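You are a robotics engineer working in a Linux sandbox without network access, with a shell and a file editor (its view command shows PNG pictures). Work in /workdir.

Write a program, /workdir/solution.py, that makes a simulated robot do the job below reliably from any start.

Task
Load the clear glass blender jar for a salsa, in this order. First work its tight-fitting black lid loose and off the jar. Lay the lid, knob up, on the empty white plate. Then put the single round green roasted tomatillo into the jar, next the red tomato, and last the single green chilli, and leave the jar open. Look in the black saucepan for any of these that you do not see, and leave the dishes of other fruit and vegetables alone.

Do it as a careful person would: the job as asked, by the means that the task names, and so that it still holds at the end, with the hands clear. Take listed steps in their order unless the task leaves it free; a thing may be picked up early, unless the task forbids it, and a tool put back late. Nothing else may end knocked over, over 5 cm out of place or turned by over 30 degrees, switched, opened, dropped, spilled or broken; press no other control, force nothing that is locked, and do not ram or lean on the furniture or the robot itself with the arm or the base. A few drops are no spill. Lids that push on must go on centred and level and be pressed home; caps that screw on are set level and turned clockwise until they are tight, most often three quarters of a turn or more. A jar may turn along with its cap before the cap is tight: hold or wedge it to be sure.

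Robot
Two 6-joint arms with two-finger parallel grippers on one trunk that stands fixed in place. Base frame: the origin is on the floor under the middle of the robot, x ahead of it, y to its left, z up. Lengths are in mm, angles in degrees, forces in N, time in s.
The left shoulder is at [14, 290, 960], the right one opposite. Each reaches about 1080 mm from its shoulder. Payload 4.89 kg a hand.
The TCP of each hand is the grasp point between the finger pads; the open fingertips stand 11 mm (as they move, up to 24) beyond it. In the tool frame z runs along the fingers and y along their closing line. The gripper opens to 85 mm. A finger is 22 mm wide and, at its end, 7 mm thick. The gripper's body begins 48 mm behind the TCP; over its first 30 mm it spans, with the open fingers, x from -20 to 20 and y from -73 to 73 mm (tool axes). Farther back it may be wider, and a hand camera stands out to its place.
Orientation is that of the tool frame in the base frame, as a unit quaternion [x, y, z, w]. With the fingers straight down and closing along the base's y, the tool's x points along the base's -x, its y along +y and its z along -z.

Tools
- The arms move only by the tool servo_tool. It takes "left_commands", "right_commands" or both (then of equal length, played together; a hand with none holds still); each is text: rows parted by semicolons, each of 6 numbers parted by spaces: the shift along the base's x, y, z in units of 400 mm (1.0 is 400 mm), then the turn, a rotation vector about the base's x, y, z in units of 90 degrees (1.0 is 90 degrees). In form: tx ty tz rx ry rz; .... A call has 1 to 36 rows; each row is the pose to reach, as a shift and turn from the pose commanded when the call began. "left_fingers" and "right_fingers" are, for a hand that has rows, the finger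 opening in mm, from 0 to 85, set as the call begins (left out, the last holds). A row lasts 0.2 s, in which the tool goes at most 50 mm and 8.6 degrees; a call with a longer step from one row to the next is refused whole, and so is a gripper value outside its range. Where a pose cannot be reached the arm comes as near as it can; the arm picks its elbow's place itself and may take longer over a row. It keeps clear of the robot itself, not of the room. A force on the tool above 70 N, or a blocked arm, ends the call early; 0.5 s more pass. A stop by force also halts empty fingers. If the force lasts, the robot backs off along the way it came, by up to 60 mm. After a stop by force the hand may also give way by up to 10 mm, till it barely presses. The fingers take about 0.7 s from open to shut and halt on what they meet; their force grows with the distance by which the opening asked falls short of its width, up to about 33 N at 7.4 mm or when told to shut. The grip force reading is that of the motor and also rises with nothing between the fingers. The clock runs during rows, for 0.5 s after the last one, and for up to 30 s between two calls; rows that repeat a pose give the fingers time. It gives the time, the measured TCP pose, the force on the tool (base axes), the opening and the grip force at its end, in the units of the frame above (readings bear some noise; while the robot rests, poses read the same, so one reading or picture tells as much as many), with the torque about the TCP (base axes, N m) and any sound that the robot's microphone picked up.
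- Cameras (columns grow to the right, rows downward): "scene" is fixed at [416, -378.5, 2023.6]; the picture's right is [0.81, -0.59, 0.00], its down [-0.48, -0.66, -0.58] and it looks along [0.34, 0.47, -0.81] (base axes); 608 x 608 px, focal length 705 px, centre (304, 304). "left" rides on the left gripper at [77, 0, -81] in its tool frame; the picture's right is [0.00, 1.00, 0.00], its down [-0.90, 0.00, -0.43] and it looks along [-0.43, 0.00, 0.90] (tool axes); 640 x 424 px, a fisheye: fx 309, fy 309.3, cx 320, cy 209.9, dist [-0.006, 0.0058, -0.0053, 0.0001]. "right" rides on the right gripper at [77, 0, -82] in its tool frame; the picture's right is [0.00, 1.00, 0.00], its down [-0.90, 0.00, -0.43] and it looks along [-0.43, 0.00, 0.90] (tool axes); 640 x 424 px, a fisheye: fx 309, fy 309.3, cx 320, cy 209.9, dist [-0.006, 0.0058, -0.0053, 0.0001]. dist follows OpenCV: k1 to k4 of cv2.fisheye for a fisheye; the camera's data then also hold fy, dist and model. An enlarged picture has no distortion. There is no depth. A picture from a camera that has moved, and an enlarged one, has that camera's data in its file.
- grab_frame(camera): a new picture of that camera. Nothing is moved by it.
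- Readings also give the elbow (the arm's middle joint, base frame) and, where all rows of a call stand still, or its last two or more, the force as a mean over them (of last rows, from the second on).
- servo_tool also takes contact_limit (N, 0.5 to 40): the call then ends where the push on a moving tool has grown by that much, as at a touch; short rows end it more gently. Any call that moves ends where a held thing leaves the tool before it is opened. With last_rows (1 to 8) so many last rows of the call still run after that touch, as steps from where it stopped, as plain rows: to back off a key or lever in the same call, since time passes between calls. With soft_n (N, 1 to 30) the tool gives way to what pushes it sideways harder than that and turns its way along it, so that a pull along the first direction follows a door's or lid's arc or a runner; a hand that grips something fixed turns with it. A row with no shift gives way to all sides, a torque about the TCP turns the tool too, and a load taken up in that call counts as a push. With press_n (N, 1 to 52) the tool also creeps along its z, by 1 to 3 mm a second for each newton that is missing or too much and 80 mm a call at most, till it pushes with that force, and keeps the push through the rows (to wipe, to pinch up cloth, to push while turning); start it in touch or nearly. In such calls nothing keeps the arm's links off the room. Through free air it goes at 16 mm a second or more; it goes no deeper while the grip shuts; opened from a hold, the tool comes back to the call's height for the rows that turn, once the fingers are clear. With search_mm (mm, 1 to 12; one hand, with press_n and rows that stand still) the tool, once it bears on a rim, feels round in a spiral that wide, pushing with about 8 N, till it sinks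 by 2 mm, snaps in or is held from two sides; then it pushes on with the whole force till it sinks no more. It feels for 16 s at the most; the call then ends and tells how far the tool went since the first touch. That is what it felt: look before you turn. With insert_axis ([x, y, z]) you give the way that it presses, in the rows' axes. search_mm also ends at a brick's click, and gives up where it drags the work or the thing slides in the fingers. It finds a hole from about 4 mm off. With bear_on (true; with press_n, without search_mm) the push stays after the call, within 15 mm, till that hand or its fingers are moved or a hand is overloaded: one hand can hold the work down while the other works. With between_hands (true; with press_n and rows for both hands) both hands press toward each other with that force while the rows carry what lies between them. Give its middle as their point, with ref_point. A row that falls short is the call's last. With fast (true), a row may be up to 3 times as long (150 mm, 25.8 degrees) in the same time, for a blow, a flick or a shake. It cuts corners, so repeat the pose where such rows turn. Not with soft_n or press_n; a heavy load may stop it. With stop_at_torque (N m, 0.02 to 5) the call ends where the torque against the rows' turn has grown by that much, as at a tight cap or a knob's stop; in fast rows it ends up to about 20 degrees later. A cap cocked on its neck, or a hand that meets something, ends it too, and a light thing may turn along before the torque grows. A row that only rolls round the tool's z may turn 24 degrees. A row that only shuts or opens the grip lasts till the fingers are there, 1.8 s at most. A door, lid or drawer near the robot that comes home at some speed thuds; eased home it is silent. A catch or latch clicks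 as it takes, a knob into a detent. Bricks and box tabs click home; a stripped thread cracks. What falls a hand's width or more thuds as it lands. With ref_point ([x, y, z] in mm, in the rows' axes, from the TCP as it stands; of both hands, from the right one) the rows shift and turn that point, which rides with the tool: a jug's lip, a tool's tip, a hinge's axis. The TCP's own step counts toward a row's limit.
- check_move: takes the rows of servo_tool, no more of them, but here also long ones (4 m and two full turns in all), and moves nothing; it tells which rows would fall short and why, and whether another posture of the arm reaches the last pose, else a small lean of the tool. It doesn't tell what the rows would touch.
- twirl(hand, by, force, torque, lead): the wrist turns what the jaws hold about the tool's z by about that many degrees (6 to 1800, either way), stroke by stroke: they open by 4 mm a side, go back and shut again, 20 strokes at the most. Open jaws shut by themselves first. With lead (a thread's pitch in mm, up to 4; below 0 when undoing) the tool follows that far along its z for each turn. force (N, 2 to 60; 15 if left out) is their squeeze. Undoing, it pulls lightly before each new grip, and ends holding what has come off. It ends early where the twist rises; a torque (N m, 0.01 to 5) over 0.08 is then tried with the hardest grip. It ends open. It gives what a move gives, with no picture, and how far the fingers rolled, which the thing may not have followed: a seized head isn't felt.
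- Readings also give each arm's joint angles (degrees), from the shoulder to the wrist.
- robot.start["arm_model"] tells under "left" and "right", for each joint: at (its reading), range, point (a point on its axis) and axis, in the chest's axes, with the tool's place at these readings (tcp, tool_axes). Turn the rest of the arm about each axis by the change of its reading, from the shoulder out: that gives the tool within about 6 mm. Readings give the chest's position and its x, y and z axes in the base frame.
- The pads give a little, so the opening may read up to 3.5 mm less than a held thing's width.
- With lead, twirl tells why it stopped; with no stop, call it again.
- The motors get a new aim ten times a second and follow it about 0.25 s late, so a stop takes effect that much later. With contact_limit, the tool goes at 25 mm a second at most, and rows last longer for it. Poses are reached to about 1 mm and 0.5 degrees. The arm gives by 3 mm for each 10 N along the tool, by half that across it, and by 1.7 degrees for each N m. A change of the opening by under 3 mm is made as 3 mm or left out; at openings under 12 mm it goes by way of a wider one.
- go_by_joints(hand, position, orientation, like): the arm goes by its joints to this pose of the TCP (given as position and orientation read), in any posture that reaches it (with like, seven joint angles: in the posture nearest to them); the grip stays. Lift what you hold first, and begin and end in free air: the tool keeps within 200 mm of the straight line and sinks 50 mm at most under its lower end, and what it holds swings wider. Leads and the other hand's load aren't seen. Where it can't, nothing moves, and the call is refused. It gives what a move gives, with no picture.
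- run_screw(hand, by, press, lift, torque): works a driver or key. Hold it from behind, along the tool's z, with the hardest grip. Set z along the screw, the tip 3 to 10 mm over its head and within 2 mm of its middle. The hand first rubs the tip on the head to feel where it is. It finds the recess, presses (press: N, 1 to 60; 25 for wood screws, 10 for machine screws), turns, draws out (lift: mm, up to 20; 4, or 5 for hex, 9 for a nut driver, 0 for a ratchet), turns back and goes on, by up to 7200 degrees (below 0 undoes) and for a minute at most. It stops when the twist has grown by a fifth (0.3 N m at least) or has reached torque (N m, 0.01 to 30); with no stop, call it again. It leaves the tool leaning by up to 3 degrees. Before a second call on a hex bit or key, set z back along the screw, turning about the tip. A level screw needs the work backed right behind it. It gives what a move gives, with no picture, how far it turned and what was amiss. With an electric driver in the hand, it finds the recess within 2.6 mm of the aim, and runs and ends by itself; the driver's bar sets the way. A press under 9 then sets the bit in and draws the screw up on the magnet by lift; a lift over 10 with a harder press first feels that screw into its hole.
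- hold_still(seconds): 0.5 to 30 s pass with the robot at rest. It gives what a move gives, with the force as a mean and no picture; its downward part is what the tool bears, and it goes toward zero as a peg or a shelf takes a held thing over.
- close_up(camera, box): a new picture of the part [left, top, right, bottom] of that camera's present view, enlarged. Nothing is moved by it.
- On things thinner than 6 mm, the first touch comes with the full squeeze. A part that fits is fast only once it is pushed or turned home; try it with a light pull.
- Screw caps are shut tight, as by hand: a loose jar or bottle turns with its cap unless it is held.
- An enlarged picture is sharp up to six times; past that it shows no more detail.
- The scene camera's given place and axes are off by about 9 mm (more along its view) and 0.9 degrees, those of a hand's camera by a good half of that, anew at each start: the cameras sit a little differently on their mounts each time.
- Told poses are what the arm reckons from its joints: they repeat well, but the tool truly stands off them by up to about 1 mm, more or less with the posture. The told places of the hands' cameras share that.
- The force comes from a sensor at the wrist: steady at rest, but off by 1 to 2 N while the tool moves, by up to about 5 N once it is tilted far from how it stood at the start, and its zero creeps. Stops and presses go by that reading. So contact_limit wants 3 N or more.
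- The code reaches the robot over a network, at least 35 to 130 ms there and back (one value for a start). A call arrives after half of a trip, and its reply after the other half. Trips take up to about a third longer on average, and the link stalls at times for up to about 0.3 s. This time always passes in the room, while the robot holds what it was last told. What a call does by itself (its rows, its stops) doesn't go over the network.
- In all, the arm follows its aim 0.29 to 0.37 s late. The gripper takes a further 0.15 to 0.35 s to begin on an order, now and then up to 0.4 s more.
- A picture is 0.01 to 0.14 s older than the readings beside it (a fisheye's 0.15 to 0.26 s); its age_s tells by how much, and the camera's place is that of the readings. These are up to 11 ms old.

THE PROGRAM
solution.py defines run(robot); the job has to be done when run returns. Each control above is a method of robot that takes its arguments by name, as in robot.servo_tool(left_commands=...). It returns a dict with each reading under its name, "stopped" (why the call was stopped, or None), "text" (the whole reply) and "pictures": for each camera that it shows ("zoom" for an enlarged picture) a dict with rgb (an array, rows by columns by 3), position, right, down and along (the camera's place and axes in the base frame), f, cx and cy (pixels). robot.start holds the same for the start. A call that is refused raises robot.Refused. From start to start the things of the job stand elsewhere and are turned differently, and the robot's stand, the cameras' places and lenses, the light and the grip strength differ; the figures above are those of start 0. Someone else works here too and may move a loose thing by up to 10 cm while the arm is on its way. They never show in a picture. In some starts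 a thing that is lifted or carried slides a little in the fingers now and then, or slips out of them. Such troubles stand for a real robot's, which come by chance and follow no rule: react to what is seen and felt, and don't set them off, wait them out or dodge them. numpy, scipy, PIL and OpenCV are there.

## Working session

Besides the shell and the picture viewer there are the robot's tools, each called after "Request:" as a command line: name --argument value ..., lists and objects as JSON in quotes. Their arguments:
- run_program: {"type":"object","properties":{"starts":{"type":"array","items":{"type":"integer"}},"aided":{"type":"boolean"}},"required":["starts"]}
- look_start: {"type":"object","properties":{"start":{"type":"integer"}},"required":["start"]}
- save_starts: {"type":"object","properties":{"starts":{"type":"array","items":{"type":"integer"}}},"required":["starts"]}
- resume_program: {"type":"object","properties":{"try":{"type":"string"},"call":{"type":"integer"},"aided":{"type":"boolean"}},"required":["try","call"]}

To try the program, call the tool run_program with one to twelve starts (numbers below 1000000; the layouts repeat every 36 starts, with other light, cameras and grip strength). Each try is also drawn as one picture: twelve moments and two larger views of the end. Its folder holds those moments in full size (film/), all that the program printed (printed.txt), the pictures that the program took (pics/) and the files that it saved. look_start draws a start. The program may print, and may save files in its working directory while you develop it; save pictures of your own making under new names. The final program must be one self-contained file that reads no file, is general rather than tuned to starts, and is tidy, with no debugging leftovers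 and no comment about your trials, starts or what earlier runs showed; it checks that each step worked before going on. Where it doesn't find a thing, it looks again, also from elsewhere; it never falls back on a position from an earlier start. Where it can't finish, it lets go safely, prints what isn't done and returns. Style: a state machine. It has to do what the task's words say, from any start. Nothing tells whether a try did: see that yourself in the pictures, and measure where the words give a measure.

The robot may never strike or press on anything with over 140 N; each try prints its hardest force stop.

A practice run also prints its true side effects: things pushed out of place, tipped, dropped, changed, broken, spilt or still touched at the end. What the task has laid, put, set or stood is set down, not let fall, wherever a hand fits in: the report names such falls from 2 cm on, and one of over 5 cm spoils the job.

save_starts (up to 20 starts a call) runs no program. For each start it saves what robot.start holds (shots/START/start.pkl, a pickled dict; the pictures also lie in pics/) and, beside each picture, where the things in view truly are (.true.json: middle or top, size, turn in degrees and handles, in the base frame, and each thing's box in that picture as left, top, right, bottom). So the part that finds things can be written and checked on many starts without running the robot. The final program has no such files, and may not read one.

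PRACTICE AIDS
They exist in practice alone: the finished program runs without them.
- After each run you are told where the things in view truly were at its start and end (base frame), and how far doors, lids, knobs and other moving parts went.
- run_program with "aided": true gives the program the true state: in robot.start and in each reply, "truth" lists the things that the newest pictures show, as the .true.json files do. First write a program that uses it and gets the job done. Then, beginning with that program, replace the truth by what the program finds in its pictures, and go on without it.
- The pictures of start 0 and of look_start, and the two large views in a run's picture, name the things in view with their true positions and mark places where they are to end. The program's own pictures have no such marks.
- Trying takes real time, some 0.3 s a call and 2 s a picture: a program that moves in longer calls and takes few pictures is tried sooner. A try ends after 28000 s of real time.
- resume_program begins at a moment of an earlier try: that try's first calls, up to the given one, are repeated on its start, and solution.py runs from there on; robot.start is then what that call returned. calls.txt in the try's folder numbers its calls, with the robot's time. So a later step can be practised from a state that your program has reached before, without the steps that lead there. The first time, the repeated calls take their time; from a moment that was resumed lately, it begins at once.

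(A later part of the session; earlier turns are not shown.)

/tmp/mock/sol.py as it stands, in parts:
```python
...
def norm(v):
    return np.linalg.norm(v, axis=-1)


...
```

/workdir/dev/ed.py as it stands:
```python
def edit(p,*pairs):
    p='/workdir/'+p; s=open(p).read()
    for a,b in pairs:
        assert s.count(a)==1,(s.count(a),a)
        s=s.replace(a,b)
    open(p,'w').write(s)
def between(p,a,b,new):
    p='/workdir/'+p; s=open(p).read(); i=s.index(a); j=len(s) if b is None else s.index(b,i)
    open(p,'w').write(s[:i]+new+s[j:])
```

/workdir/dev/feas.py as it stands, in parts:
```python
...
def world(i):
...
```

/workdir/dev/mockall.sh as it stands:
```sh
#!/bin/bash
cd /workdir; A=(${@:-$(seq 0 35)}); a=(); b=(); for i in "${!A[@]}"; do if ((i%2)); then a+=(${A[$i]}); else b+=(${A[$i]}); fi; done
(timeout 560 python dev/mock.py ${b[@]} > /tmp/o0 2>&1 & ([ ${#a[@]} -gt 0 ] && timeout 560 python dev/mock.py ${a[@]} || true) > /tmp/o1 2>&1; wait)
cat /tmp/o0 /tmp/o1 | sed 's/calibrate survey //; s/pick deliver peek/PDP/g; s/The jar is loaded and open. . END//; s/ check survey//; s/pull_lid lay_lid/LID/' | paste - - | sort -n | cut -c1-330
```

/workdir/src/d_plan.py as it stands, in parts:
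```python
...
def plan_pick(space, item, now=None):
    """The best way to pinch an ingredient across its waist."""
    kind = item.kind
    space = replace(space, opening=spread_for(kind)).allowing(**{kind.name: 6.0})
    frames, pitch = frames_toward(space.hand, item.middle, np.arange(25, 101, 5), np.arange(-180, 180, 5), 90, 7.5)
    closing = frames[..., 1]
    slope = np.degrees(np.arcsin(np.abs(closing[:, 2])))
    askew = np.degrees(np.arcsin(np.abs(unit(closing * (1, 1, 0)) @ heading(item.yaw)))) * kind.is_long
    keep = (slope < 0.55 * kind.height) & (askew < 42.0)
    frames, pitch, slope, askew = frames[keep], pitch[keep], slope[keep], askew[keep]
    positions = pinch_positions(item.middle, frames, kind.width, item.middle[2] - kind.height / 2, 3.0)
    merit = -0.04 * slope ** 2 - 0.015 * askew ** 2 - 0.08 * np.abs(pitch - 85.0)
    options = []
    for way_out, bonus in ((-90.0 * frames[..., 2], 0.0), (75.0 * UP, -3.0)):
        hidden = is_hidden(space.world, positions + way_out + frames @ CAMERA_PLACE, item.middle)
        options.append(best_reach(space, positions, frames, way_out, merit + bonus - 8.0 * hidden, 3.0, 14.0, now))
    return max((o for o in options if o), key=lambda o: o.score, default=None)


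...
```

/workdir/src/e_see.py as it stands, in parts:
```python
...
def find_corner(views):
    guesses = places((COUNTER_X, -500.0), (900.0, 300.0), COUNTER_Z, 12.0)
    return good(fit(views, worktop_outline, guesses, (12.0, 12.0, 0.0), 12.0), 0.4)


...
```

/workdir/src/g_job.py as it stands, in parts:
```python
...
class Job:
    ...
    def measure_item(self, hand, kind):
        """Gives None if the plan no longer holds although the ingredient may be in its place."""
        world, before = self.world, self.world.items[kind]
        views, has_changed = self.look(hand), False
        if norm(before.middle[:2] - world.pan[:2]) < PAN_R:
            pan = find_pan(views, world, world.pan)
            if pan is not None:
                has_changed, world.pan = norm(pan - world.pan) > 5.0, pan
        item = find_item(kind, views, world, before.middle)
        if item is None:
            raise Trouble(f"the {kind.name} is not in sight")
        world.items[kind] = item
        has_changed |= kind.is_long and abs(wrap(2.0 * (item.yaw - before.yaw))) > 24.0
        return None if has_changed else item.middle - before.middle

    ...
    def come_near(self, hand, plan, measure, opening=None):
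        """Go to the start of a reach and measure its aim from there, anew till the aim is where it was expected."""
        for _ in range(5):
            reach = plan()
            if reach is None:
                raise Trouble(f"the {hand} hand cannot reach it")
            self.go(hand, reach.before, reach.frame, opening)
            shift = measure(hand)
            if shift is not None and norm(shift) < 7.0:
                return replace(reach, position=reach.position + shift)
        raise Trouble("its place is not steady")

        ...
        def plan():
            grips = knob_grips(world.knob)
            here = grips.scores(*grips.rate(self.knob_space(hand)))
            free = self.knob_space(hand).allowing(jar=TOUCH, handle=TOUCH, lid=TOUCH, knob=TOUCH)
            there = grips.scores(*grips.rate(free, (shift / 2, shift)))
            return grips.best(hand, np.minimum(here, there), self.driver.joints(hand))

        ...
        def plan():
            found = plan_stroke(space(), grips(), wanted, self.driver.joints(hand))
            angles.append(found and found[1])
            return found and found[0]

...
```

```bash
cd /workdir && for r in 020_start50 020_start61; do echo == $r; grep -E "STATE|SEE|Could" runs/$r/trace.txt | cut -c1-130 | grep -B22 "not steady"; done; sed -n 322,329p src/g_job.py
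```

```text
== 020_start50
  SEE find_knob  [ 743.6  116.1 1168. ]  0.73 err 2
STATE pull_lid t=46
  SEE find_jar  [743.  116.9 900. ]  0.54 err 3
  SEE find_handle  -72.9  0.59 err 0
  SEE find_knob  [ 743.9  116.  1168. ]  0.7 err 2
STATE lay_lid t=80
  SEE find_plate  [787.6 548.2 900. ]  0.57 err 2
  SEE find_knob  [788.7 548.1 945. ]  0.71 err 1
STATE turn_back t=96
  SEE find_jar  [743.9 115.  900. ]  0.48 err 1
  SEE find_jar  [742.  117.5 900. ]  0.51 err 2
STATE pick t=117
  SEE find_pan  [ 848.3 -232.5  947. ]  0.58 err 9
  SEE find_item tomatillo [ 888.6 -285.2  964. ] yaw 0 0.58 err 0
  SEE find_pan  [ 846.  -239.6  947. ]  0.62 err 5
  SEE find_item tomatillo [ 888.6 -284.2  964. ] yaw 0 0.58 err 1
  SEE find_pan  [ 848.2 -232.4  947. ]  0.61 err 9
  SEE find_item tomatillo [ 888.  -284.2  964. ] yaw 0 0.56 err 1
  SEE find_pan  [ 844.5 -239.2  947. ]  0.62 err 6
  SEE find_item tomatillo [ 887.7 -284.8  964. ] yaw 0 0.61 err 1
  SEE find_pan  [ 850.1 -241.9  947. ]  0.64 err 1
  SEE find_item tomatillo [ 888.6 -285.1  964. ] yaw 0 0.61 err 0
Could not pick an ingredient up: its place is not steady.
== 020_start61
STATE calibrate t=0
  SEE find_mount_error  [-3.   6.  -4.6]  0.76 
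  SEE find_mount_error  [3.2 4.7 0.8]  0.75 
  SEE find_corner  [600.  -92.7 900. ]  0.47 
STATE survey t=10
  SEE find_pan  [ 800.  -293.9  947. ]  0.67 err 3
  SEE find_plate  [712.5 513.6 900. ]  0.56 err 6
  SEE find_knob  [ 713.7   28.2 1168. ]  0.56 err 4
  SEE find_handle  -69.6  0.5 err 0
  SEE find_item chilli [876.9 291.  912. ] yaw 118 0.66 err 5
  SEE find_item tomato [ 800.6 -260.5  972. ] yaw 86 0.56 err 6
  SEE find_item tomatillo [ 838.1 -340.5  964. ] yaw 0 0.56 err 7
STATE pull_lid t=17
  SEE find_jar  [707.8  33.8 900. ]  0.58 err 5
  SEE find_handle  -71.1  0.45 err -1
  SEE find_knob  [ 713.1   34.2 1168. ]  0.73 err 2
STATE lay_lid t=63
  SEE find_plate  [724.9 507.4 900. ]  0.51 err 8
  SEE find_plate  [714.9 511.2 900. ]  0.45 err 3
  SEE find_plate  [724.3 507.4 900. ]  0.49 err 7
  SEE find_plate  [714.9 511.2 900. ]  0.48 err 3
  SEE find_plate  [724.9 506.8 900. ]  0.48 err 8
Could not lay the lid on the plate: its place is not steady.
        opening, force = self.driver.opening(hand), self.driver.grip_force(hand)
        if force < 1.5 or opening < self.held.width - 12.0:
            self.held = None
            raise Trouble("the load has left the fingers")

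    def come_near(self, hand, plan, measure, opening=None):
        """Go to the start of a reach and measure its aim from there, anew till the aim is where it was expected."""
        for _ in range(5):
```

```bash
cd /workdir && cat dev/see.py; python dev/see.py '020*' | cut -c1-250
```

```text
"""summary of the SEE lines of runs"""
import sys,glob,re
for d in sorted(sum((glob.glob('/workdir/runs/'+a) for a in sys.argv[1:]),[])):
    out=[]
    for l in open(d+'/trace.txt'):
        if l.startswith('STATE'): out.append('\n  '+l.split()[1].upper() if 0 else '|'+l.split()[1].upper())
        elif l.startswith('  SEE'):
            w=l.split(); n=w[1].replace('find_','').replace('mount_error','m')
            if n=='item': n=w[2][:7]
            sc=re.findall(r' (-?\d\.\d+)(?= err| *$)',l.rstrip()); e=re.search(r'err (-?\d+)( BIG)?',l)
            out.append(n+':'+('NONE' if 'None' in l else w[2] if n=='is_in_jar' else e.group(1)+('!' if e.group(2) else '') if e else '')+('(%s)'%sc[-1].lstrip('0') if sc else ''))
        elif not l.startswith('  '): out.append('<'+l.strip()[:90]+'>')
    print(d.split('/')[-1],' '.join(out))
020_start50 |CALIBRATE m:(.78) m:(.74) corner:(.51) |SURVEY pan:2(.69) plate:5(.65) knob:3(.61) handle:-1(.57) chilli:14!(.69) tomato:2(.6) tomatil:2(.51) |TURN_JAR knob:2(.78) knob:2(.73) |PULL_LID jar:3(.54) handle:0(.59) knob:2(.7) |LAY_LID plate:
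020_start51 |CALIBRATE m:(.75) m:(.7) corner:(.75) |SURVEY pan:5(.69) plate:2(.68) knob:1(.65) handle:1(.51) chilli:7(.67) tomato:5(.54) tomatil:6(.54) |TURN_JAR knob:1(.65) knob:1(.73) |PULL_LID jar:3(.36) handle:1(.76) knob:2(.6) |LAY_LID plate:1(.
020_start52 |CALIBRATE m:(.72) m:(.73) corner:(.54) |SURVEY pan:3(.67) plate:1(.79) knob:2(.6) handle:-1(.42) chilli:4(.61) tomato:6(.57) tomatil:7(.45) |TURN_JAR knob:2(.67) knob:1(.45) |PULL_LID jar:3(.57) handle:1(.61) knob:0(.66) |LAY_LID plate:0
020_start54 |CALIBRATE m:(.77) m:(.69) corner:(.62) |SURVEY pan:4(.78) plate:4(.61) knob:5(.68) handle:1(.73) chilli:2(.69) tomato:5(.58) tomatil:6(.5) |PULL_LID jar:3(.47) handle:-0(.73) knob:1(.66) |LAY_LID plate:1(.58) knob:2(.6) |PICK pan:4(.67) 
020_start55 |CALIBRATE m:(.75) m:(.71) corner:(.49) |SURVEY pan:3(.69) plate:2(.58) knob:5(.57) handle:1(.34) chilli:13(.67) tomato:4(.61) tomatil:5(.55) |TURN_JAR knob:1(.7) knob:1(.78) |PULL_LID jar:4(.33) handle:-1(.72) knob:2(.68) |LAY_LID plate:
020_start56 |CALIBRATE m:(.78) m:(.77) corner:(.69) |SURVEY pan:2(.78) plate:3(.82) knob:3(.73) handle:-0(.64) chilli:10(.61) tomato:5(.6) tomatil:2(.51) |TURN_JAR knob:1(.76) knob:2(.68) |PULL_LID jar:3(.48) handle:1(.68) knob:3(.64) |LAY_LID plate:
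020_start57 |CALIBRATE m:(.69) m:(.74) corner:(.58) |SURVEY pan:3(.75) plate:3(.67) knob:4(.67) handle:1(.58) chilli:6(.69) tomato:6(.6) tomatil:4(.57) |TURN_JAR knob:3(.8) knob:2(.72) |PULL_LID jar:2(.56) handle:-0(.5) knob:2(.75) |LAY_LID plate:4(.
020_start58 |CALIBRATE m:(.7) m:(.67) corner:(.58) |SURVEY pan:1(.68) plate:2(.56) knob:1(.67) handle:0(.57) chilli:6(.62) tomato:2(.51) tomatil:2(.51) |SLIDE_JAR knob:1(.71) knob:1(.67) |PICK chilli:16!(.69) chilli:15!(.65) |SET_DOWN |SLIDE_JAR knob
020_start59 |CALIBRATE m:(.78) m:(.76) corner:(.55) |SURVEY pan:1(.74) plate:2(.69) knob:0(.67) handle:1(.54) chilli:9(.67) tomato:4(.62) tomatil:1(.53) |TURN_JAR knob:1(.78) knob:2(.66) |PULL_LID jar:2(.63) handle:-1(.6) knob:2(.67) |LAY_LID plate:2
020_start60 |CALIBRATE m:(.7) m:(.71) corner:(.61) |SURVEY pan:2(.71) plate:2(.74) knob:2(.64) handle:1(.48) chilli:6(.68) tomato:4(.53) tomatil:4(.49) |TURN_JAR knob:1(.55) knob:1(.66) |PULL_LID jar:3(.47) handle:1(.71) knob:2(.63) |LAY_LID plate:1(
020_start61 |CALIBRATE m:(.76) m:(.75) corner:(.47) |SURVEY pan:3(.67) plate:6(.56) knob:4(.56) handle:0(.5) chilli:5(.66) tomato:6(.56) tomatil:7(.56) |PULL_LID jar:5(.58) handle:-1(.45) knob:2(.73) |LAY_LID plate:8(.51) plate:3(.45) plate:7(.49) pl
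020_start62 |CALIBRATE m:(.68) m:(.64) corner:(.48) |SURVEY pan:5(.77) plate:3(.58) knob:5(.56) handle:0(.59) chilli:6(.65) tomato:9(.61) tomatil:5(.5) |TURN_JAR knob:1(.47) knob:1(.64) |PULL_LID jar:3(.48) handle:-1(.71) knob:0(.72) |LAY_LID plate:1
```

```bash
cd /workdir && cat dev/sq.py; python dev/sq.py tomato '019*' '020*' 2>&1 | cut -c1-220; for r in runs/02[1-5]*; do echo == $r; tail -25 $r/printed.txt | cut -c1-200; done
```

```text
import pickle,glob,numpy as np,sys
name=sys.argv[1]
for d in sorted(sum((glob.glob('/workdir/runs/'+a) for a in sys.argv[2:]),[])):
    L=pickle.load(open(d+'/log.pkl','rb')); out=[]; t=0
    for i,e in enumerate(L):
        r=e['r']
        if e['name']=='servo_tool':
            for h in ('left','right'):
                if h+'_fingers' in e['kw'] and name in e['truth']:
                    c=np.array(e['truth'][name]['centre'])
                    if np.linalg.norm(c-r[h+'_position'])<30 and c[2]<1000: out.append('%.1f>%.1f/%.1f %.1fs%s'%(e['kw'][h+'_fingers'],r[h+'_opening'],r[h+'_grip_force'],r['clock']-t,'!' if r['stopped'] else ''))
        t=r.get('clock',t)
    print(d.split('/')[-1][:3],d.split('start')[-1],*out,sep=' | ')
019 | 41
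019 | 43
019 | 44
019 | 45
019 | 48
019 | 49
019 | 53
019 | 66
020 | 50
020 | 51
020 | 52
020 | 54
020 | 55
020 | 56
020 | 57
020 | 58
020 | 59
020 | 60
020 | 61
020 | 62
== runs/021_start59
still | 2.0 | 68.0>67.1/0.1 1.5s | 66.0>67.1/0.0 1.0s | 64.0>64.4/0.1 1.5s | 62.0>61.2/0.1 1.5s
move  | 2.0 | 68.0>67.1/0.1 1.6s None>67.1/0.0 0.9s | 66.0>67.1/0.0 1.1s None>67.1/0.0 0.9s | 64.0>64.4/0.1 1.5s None>64.4/0.0 0.9s
still | 3.0 | 67.0>67.1/0.1 1.5s | 64.0>64.4/0.2 1.6s | 61.0>61.2/0.0 1.5s | 58.0>58.5/0.1 1.5s
move  | 3.0 | 67.0>67.1/0.1 1.5s None>67.1/0.0 0.9s | 64.0>64.4/0.0 1.5s None>64.4/0.1 0.9s | 61.0>61.2/0.1 1.5s None>61.2/0.0 0.9s
still | 3.3 | 66.7>67.1/0.1 1.5s | 63.4>63.2/0.2 1.5s | 60.1>60.5/0.1 1.6s | 56.8>57.3/0.1 1.5s
move  | 3.3 | 66.7>67.1/0.1 1.5s None>67.1/0.0 1.0s | 63.4>63.2/0.1 1.5s None>63.2/0.1 0.9s | 60.1>60.1/0.1 1.5s None>60.1/0.0 0.9s
still | 3.6 | 66.4>65.9/0.1 1.5s | 62.8>63.2/0.1 1.5s | 59.2>59.3/0.1 1.5s | 55.6>56.2/0.1 1.5s
move  | 3.6 | 66.4>65.9/0.0 1.5s None>65.9/0.0 0.9s | 62.8>63.2/0.1 1.6s None>63.2/0.0 0.9s | 59.2>59.3/0.1 1.5s None>59.3/0.1 0.9s
still | 4.0 | 66.0>65.9/0.0 1.5s | 62.0>62.0/0.0 1.5s | 58.0>58.1/0.1 1.5s | 54.0>53.8/0.1 1.2s
move  | 4.0 | 66.0>65.9/0.0 1.5s None>65.9/0.0 0.9s | 62.0>62.0/0.0 1.5s None>62.0/0.0 0.9s | 58.0>58.1/0.1 1.5s None>58.1/0.2 1.0s
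55.0>55.4/0.1 1.6s | 51.4>51.9/0.0 1.6s | 47.8>48.0/0.7 1.3s | 44.2>46.0/3.5 1.5s | 55.0>55.8/0.1 1.4s | 51.4>51.5/0.1 1.5s | 47.8>47.6/0.2 1.5s | 44.2>47.2/0.1 2.0s | 55.0>55.4/0.0 1.3s | 47.8>48.0/0
== runs/022_start59
move  | 3.0 | 67.0>67.1/0.1 1.5s None>67.1/0.0 1.0s None>67.1/0.1 0.9s | 64.0>64.4/0.1 1.5s None>64.4/0.2 0.9s None>64.4/0.1 0.9s
move  | 3.6 | 66.4>66.3/0.1 1.5s None>66.3/0.0 1.0s None>66.3/0.0 0.9s | 62.8>63.2/0.1 1.5s None>63.2/0.1 0.9s None>63.2/0.0 1.0s
move  | 5.0 | 65.0>65.1/0.1 1.5s None>65.1/0.1 0.9s None>65.1/0.2 1.0s | 60.0>60.5/0.0 1.5s None>60.5/0.1 1.0s None>60.5/0.0 0.9s
move  | 8.0 | 62.0>62.4/0.0 1.5s None>62.4/0.0 1.0s None>62.4/0.0 0.9s | 54.0>54.2/0.1 1.5s None>54.2/0.1 0.9s None>54.2/0.3 0.9s
still | 4.5 | 65.5>65.1/0.1 1.1s | 61.0>61.2/0.0 1.1s | 56.5>56.6/0.0 1.3s | 52.0>52.3/0.0 1.3s
still | 5.0 | 65.0>65.1/0.1 1.3s | 60.0>60.5/0.1 1.3s | 55.0>55.4/0.0 1.3s | 50.0>50.3/0.1 1.2s
still | 6.0 | 64.0>64.4/0.0 1.2s | 58.0>58.5/0.0 1.3s | 52.0>52.3/0.1 1.3s | 46.0>46.4/0.0 1.3s
55.0>55.4/0.1 1.6s | None>55.4/0.0 0.9s | 51.6>51.9/0.0 1.5s | None>51.9/0.1 0.9s | 48.2>48.0/0.0 1.5s | None>48.0/0.3 1.0s | 44.8>42.1/16.8 1.5s | None>44.9/0.3 0.8s! | None>45.2/0.8 0.9s | None>45.2
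55.0>55.0/0.1 1.3s | 51.6>51.9/0.0 1.5s | 48.2>48.0/0.1 1.6s | 44.8>45.2/0.4 1.5s | None>45.2/0.0 0.9s | None>45.2/0.6 0.9s
== runs/023_start59
43>45.2/5.1 2.3s | None>44.9/7.2 0.9s | None>44.9/7.5 1.0s
43>45.2/6.8 2.3s | None>45.2/6.6 1.0s | None>45.2/6.2 0.9s
42>44.9/7.4 2.4s | None>44.5/7.7 1.0s | None>44.5/8.1 0.9s
42>44.5/9.8 2.2s | None>44.5/9.1 0.9s | None>44.5/9.3 0.9s
42>44.5/8.9 2.1s | None>44.5/8.8 0.9s | None>44.5/9.2 1.0s
42>44.5/9.4 2.1s | None>44.5/9.4 0.9s | None>44.5/9.8 0.9s
41>44.1/11.3 2.1s | None>44.1/11.5 0.9s | None>44.1/11.7 0.9s
41>43.7/10.4 2.1s | None>43.7/10.4 0.9s | None>43.7/10.6 0.9s
40>43.3/12.3 2.2s | None>43.3/11.7 0.9s | None>43.3/12.2 0.9s
43>45.6/0.0 2.5s | None>43.3/0.1 0.6s! | None>43.3/0.5 0.9s
== runs/024_start59
35.5>36.3/2.0 1.2s | None>36.3/2.2 1.1s
35>36.3/2.3 1.3s | None>36.3/2.3 0.9s
34.5>36.3/2.7 2.1s | None>36.3/3.6 0.9s
34>36.3/4.4 1.6s | None>36.3/4.8 0.9s
33>35.9/9.4 1.1s | None>35.9/9.0 0.9s
32>35.5/13.1 1.5s | None>35.5/13.3 0.9s
31>35.5/16.6 1.4s | None>35.5/16.5 0.9s
30>35.5/18.1 2.1s | None>35.5/17.3 0.9s
28>35.1/27.0 2.0s | None>35.1/27.2 0.9s
0>35.1/28.6 1.3s | None>35.1/28.4 0.9s
33>35.9/9.7 1.6s | None>35.9/9.5 0.9s
== runs/025_start60
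25.5>26.8/2.3 1.3s | None>26.8/1.6 0.8s
25>26.8/2.7 2.8s | None>26.8/3.3 0.9s
24.5>26.4/4.3 1.1s | None>26.4/3.7 0.9s
24>26.4/5.4 1.3s | None>26.4/5.2 0.8s
23>26.4/6.8 1.3s | None>26.4/6.5 0.9s
22>26.4/8.9 1.2s | None>26.4/8.9 0.9s
21>26.0/13.7 1.5s | None>26.0/13.7 0.8s
20>26.0/14.3 1.9s | None>26.0/14.4 0.9s
18>26.0/24.0 2.1s | None>26.0/24.0 0.9s
0>26.0/24.4 1.2s | None>26.0/25.0 0.9s
23>26.4/7.9 1.3s | None>26.4/8.7 0.9s
```

```bash
cd /workdir && python - <<'E'
exec(open('dev/ed.py').read())
edit('src/g_job.py',
("""            if pan is not None:
                has_changed, world.pan = norm(pan - world.pan) > 5.0, pan
""","""            if pan is not None and norm(pan - world.pan) > 14.0:
                has_changed, world.pan = True, pan
"""),
("""        for _ in range(5):
            reach = plan()""","""        for tolerance in (7.0, 7.0, 12.0, 12.0, 15.0):
            reach = plan()"""),
("norm(shift) < 7.0:","norm(shift) < tolerance:"))
edit('src/e_see.py',("(12.0, 12.0, 0.0), 12.0), 0.4)","(12.0, 12.0, 0.0), 12.0), 0.3)"))
edit('src/d_plan.py',("(askew < 42.0)","(askew < (42.0 if kind is CHILLI else 22.0))"))
E
./build.sh log; python dev/sq.py 'plum tomato' '019*' '020*' 2>&1 | cut -c1-200; dev/mockall.sh
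```

```text
1944 solution.py
019 | 41 | 53.3>53.0/0.0 1.4s | 50.3>50.0/0.1 1.7s | 47.3>47.6/0.7 1.6s | 44.3>46.2/4.7 2.3s | 41.3>44.5/10.9 1.8s
019 | 43 | 53.3>53.0/0.1 1.3s | 50.3>50.3/0.3 1.7s | 47.3>47.9/0.7 1.6s | 44.3>46.2/4.5 1.3s | 41.3>45.6/9.4 1.4s
019 | 44 | 53.3>52.9/0.1 1.3s | 50.3>49.9/0.1 1.5s | 47.3>47.6/0.6 1.5s | 44.3>46.0/3.8 1.9s | 41.3>44.9/10.4 1.7s
019 | 45 | 53.3>53.2/0.0 1.3s | 50.3>50.4/0.1 1.4s | 47.3>47.5/0.8 1.5s | 44.3>46.4/4.9 1.1s | 41.3>45.1/9.2 1.3s
019 | 48 | 53.3>53.3/0.0 1.3s | 50.3>50.3/0.0 1.5s | 47.3>47.7/0.7 1.5s | 44.3>45.9/3.8 1.3s | 41.3>44.8/9.2 1.1s
019 | 49 | 53.3>53.2/0.1 1.3s | 50.3>49.9/0.1 1.5s | 47.3>47.5/1.6 1.5s | 44.3>46.0/5.1 1.1s
019 | 53 | 53.3>53.2/0.3 1.3s | 50.3>50.4/0.5 1.6s | 47.3>47.6/0.6 1.6s | 44.3>46.0/4.0 1.2s | 41.3>44.9/9.0 1.1s
019 | 66 | 53.3>53.2/0.1 1.3s | 50.3>50.5/0.1 1.6s | 47.3>47.5/0.4 1.6s | 44.3>46.0/3.6 1.3s | 41.3>44.8/9.2 1.5s
020 | 50 | 53.3>53.0/0.1 1.3s | 50.3>50.3/0.1 1.6s | 47.3>48.0/1.8 1.5s | 44.3>46.0/6.4 1.4s
020 | 51 | 53.3>52.9/0.0 1.2s | 50.3>50.0/0.3 1.4s | 47.3>47.5/1.3 1.4s | 44.3>46.4/3.8 1.6s | 41.3>44.6/9.5 1.7s
020 | 52 | 53.3>53.2/0.2 1.1s | 50.3>50.3/0.0 1.5s | 47.3>47.9/2.1 1.6s | 44.3>46.4/6.8 1.1s
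020 | 54 | 53.3>52.8/0.1 1.3s | 50.3>49.9/0.1 1.5s | 47.3>47.6/0.9 1.5s | 44.3>45.5/4.9 1.1s | 41.3>44.7/11.4 1.9s
020 | 55 | 53.3>53.3/0.1 1.3s | 50.3>49.9/0.1 1.6s | 47.3>47.7/1.2 1.7s | 44.3>45.9/6.2 1.3s
020 | 56 | 53.3>53.2/0.1 1.3s | 50.3>50.4/0.1 1.6s | 47.3>47.5/0.9 1.5s | 44.3>45.5/5.0 1.8s | 41.3>44.9/10.7 1.8s
020 | 57 | 53.3>53.0/0.0 1.3s | 50.3>50.3/0.1 1.4s | 47.3>47.6/0.3 1.4s | 44.3>44.5/0.1 2.1s! | 44.3>44.5/0.2 0.8s | 41.3>42.2/4.3 1.5s | 38.3>40.8/12.3 1.2s
020 | 58 | 53.3>54.0/0.1 1.3s | 50.3>50.7/0.1 1.6s | 47.3>47.1/0.7 1.7s | 44.3>54.3/0.0 2.1s! | 44.3>44.7/1.3 1.0s | 41.3>43.2/5.5 2.0s
020 | 59 | 53.3>53.0/0.0 1.3s | 50.3>49.9/0.1 1.5s | 47.3>47.2/0.4 1.5s | 44.3>54.2/0.2 2.3s! | 44.3>44.5/0.2 1.0s | 41.3>42.9/3.5 2.3s | 38.3>41.3/11.8 1.3s
020 | 60 | 53.3>53.2/0.0 1.3s | 50.3>50.4/0.5 1.5s | 47.3>47.6/0.1 1.5s | 44.3>45.6/4.0 1.3s | 41.3>44.5/8.8 1.3s
020 | 61 | 53.3>53.3/0.0 1.5s | 50.3>50.0/0.2 1.6s | 47.3>47.7/1.0 1.6s | 44.3>45.9/5.3 1.3s
020 | 62 | 53.3>53.2/0.0 1.3s | 50.3>50.5/0.1 1.4s | 47.3>47.5/0.9 1.5s | 44.3>46.4/3.6 1.2s | 41.3>45.2/9.2 1.2s
0 turn_jar turn_jar LID turn_back turn_back PDP pick deliver set_down PDP PDP	     /  clock 266 calls 144 cpu 8 troubles 0
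1 LID PDP PDP PDP	     /  clock 168 calls 93 cpu 17 troubles 0
2 turn_jar LID turn_back PDP PDP PDP	     /  clock 194 calls 111 cpu 15 troubles 0
3 slide_jar pick set_down slide_jar LID PDP PDP PDP	     /  clock 249 calls 127 cpu 9 troubles 0
4 turn_jar LID turn_back PDP PDP PDP	     /  clock 209 calls 113 cpu 10 troubles 0
5 LID PDP PDP PDP	     /  clock 158 calls 91 cpu 12 troubles 0
6 turn_jar LID turn_back pick deliver set_down PDP pick deliver set_down PDP PDP	     /  clock 276 calls 139 cpu 13 troubles 0
7 LID PDP PDP PDP	     /  clock 179 calls 94 cpu 18 troubles 0
8 LID PDP PDP PDP	     /  clock 173 calls 93 cpu 13 troubles 0
9 LID PDP PDP PDP	     /  clock 175 calls 93 cpu 12 troubles 0
10 slide_jar LID PDP PDP PDP	     /  clock 165 calls 93 cpu 16 troubles 0
11 slide_jar pick set_down slide_jar LID PDP PDP PDP	     /  clock 235 calls 125 cpu 14 troubles 0
12 LID PDP PDP PDP	     /  clock 179 calls 93 cpu 7 troubles 0
13 turn_jar LID turn_back PDP PDP PDP	     /  clock 222 calls 113 cpu 12 troubles 0
14 turn_jar LID turn_back PDP PDP PDP	     /  clock 195 calls 111 cpu 15 troubles 0
15 turn_jar LID turn_back PDP PDP PDP	     /  clock 198 calls 111 cpu 15 troubles 0
16 turn_jar turn_jar LID turn_back turn_back PDP PDP PDP	     /  clock 244 calls 131 cpu 11 troubles 0
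17 slide_jar pick set_down slide_jar turn_jar LID turn_back PDP PDP PDP	     /  clock 266 calls 142 cpu 16 troubles 0
18 LID PDP PDP PDP	     /  clock 182 calls 95 cpu 14 troubles 0
19 turn_jar LID turn_back PDP PDP PDP	     /  clock 208 calls 112 cpu 20 troubles 0
20 turn_jar LID turn_back PDP PDP PDP	     /  clock 209 calls 112 cpu 14 troubles 0
21 turn_jar LID turn_back PDP PDP PDP	     /  clock 197 calls 111 cpu 13 troubles 0
22 slide_jar pick set_down slide_jar LID PDP PDP PDP	     /  clock 234 calls 125 cpu 17 troubles 0
23 turn_jar LID turn_back PDP PDP PDP	     /  clock 205 calls 112 cpu 15 troubles 0
24 turn_jar LID turn_back PDP PDP PDP	     /  clock 203 calls 111 cpu 14 troubles 0
25 LID PDP PDP PDP	     /  clock 175 calls 93 cpu 18 troubles 0
26 turn_jar LID turn_back PDP PDP PDP	     /  clock 226 calls 113 cpu 8 troubles 0
27 slide_jar pick set_down slide_jar turn_jar LID turn_back PDP PDP PDP	     /  clock 260 calls 142 cpu 20 troubles 0
28 turn_jar LID turn_back PDP PDP PDP	     /  clock 218 calls 113 cpu 14 troubles 0
29 LID PDP PDP PDP	     /  clock 170 calls 92 cpu 16 troubles 0
30 turn_jar LID turn_back PDP PDP PDP	     /  clock 195 calls 111 cpu 13 troubles 0
31 LID PDP PDP PDP	     /  clock 171 calls 93 cpu 11 troubles 0
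32 turn_jar LID turn_back PDP PDP PDP	     /  clock 206 calls 111 cpu 14 troubles 0
33 LID PDP PDP PDP	     /  clock 179 calls 93 cpu 10 troubles 0
34 turn_jar LID turn_back PDP PDP PDP	     /  clock 219 calls 113 cpu 10 troubles 0
35 LID PDP PDP PDP	     /  clock 189 calls 96 cpu 6 troubles 0
```

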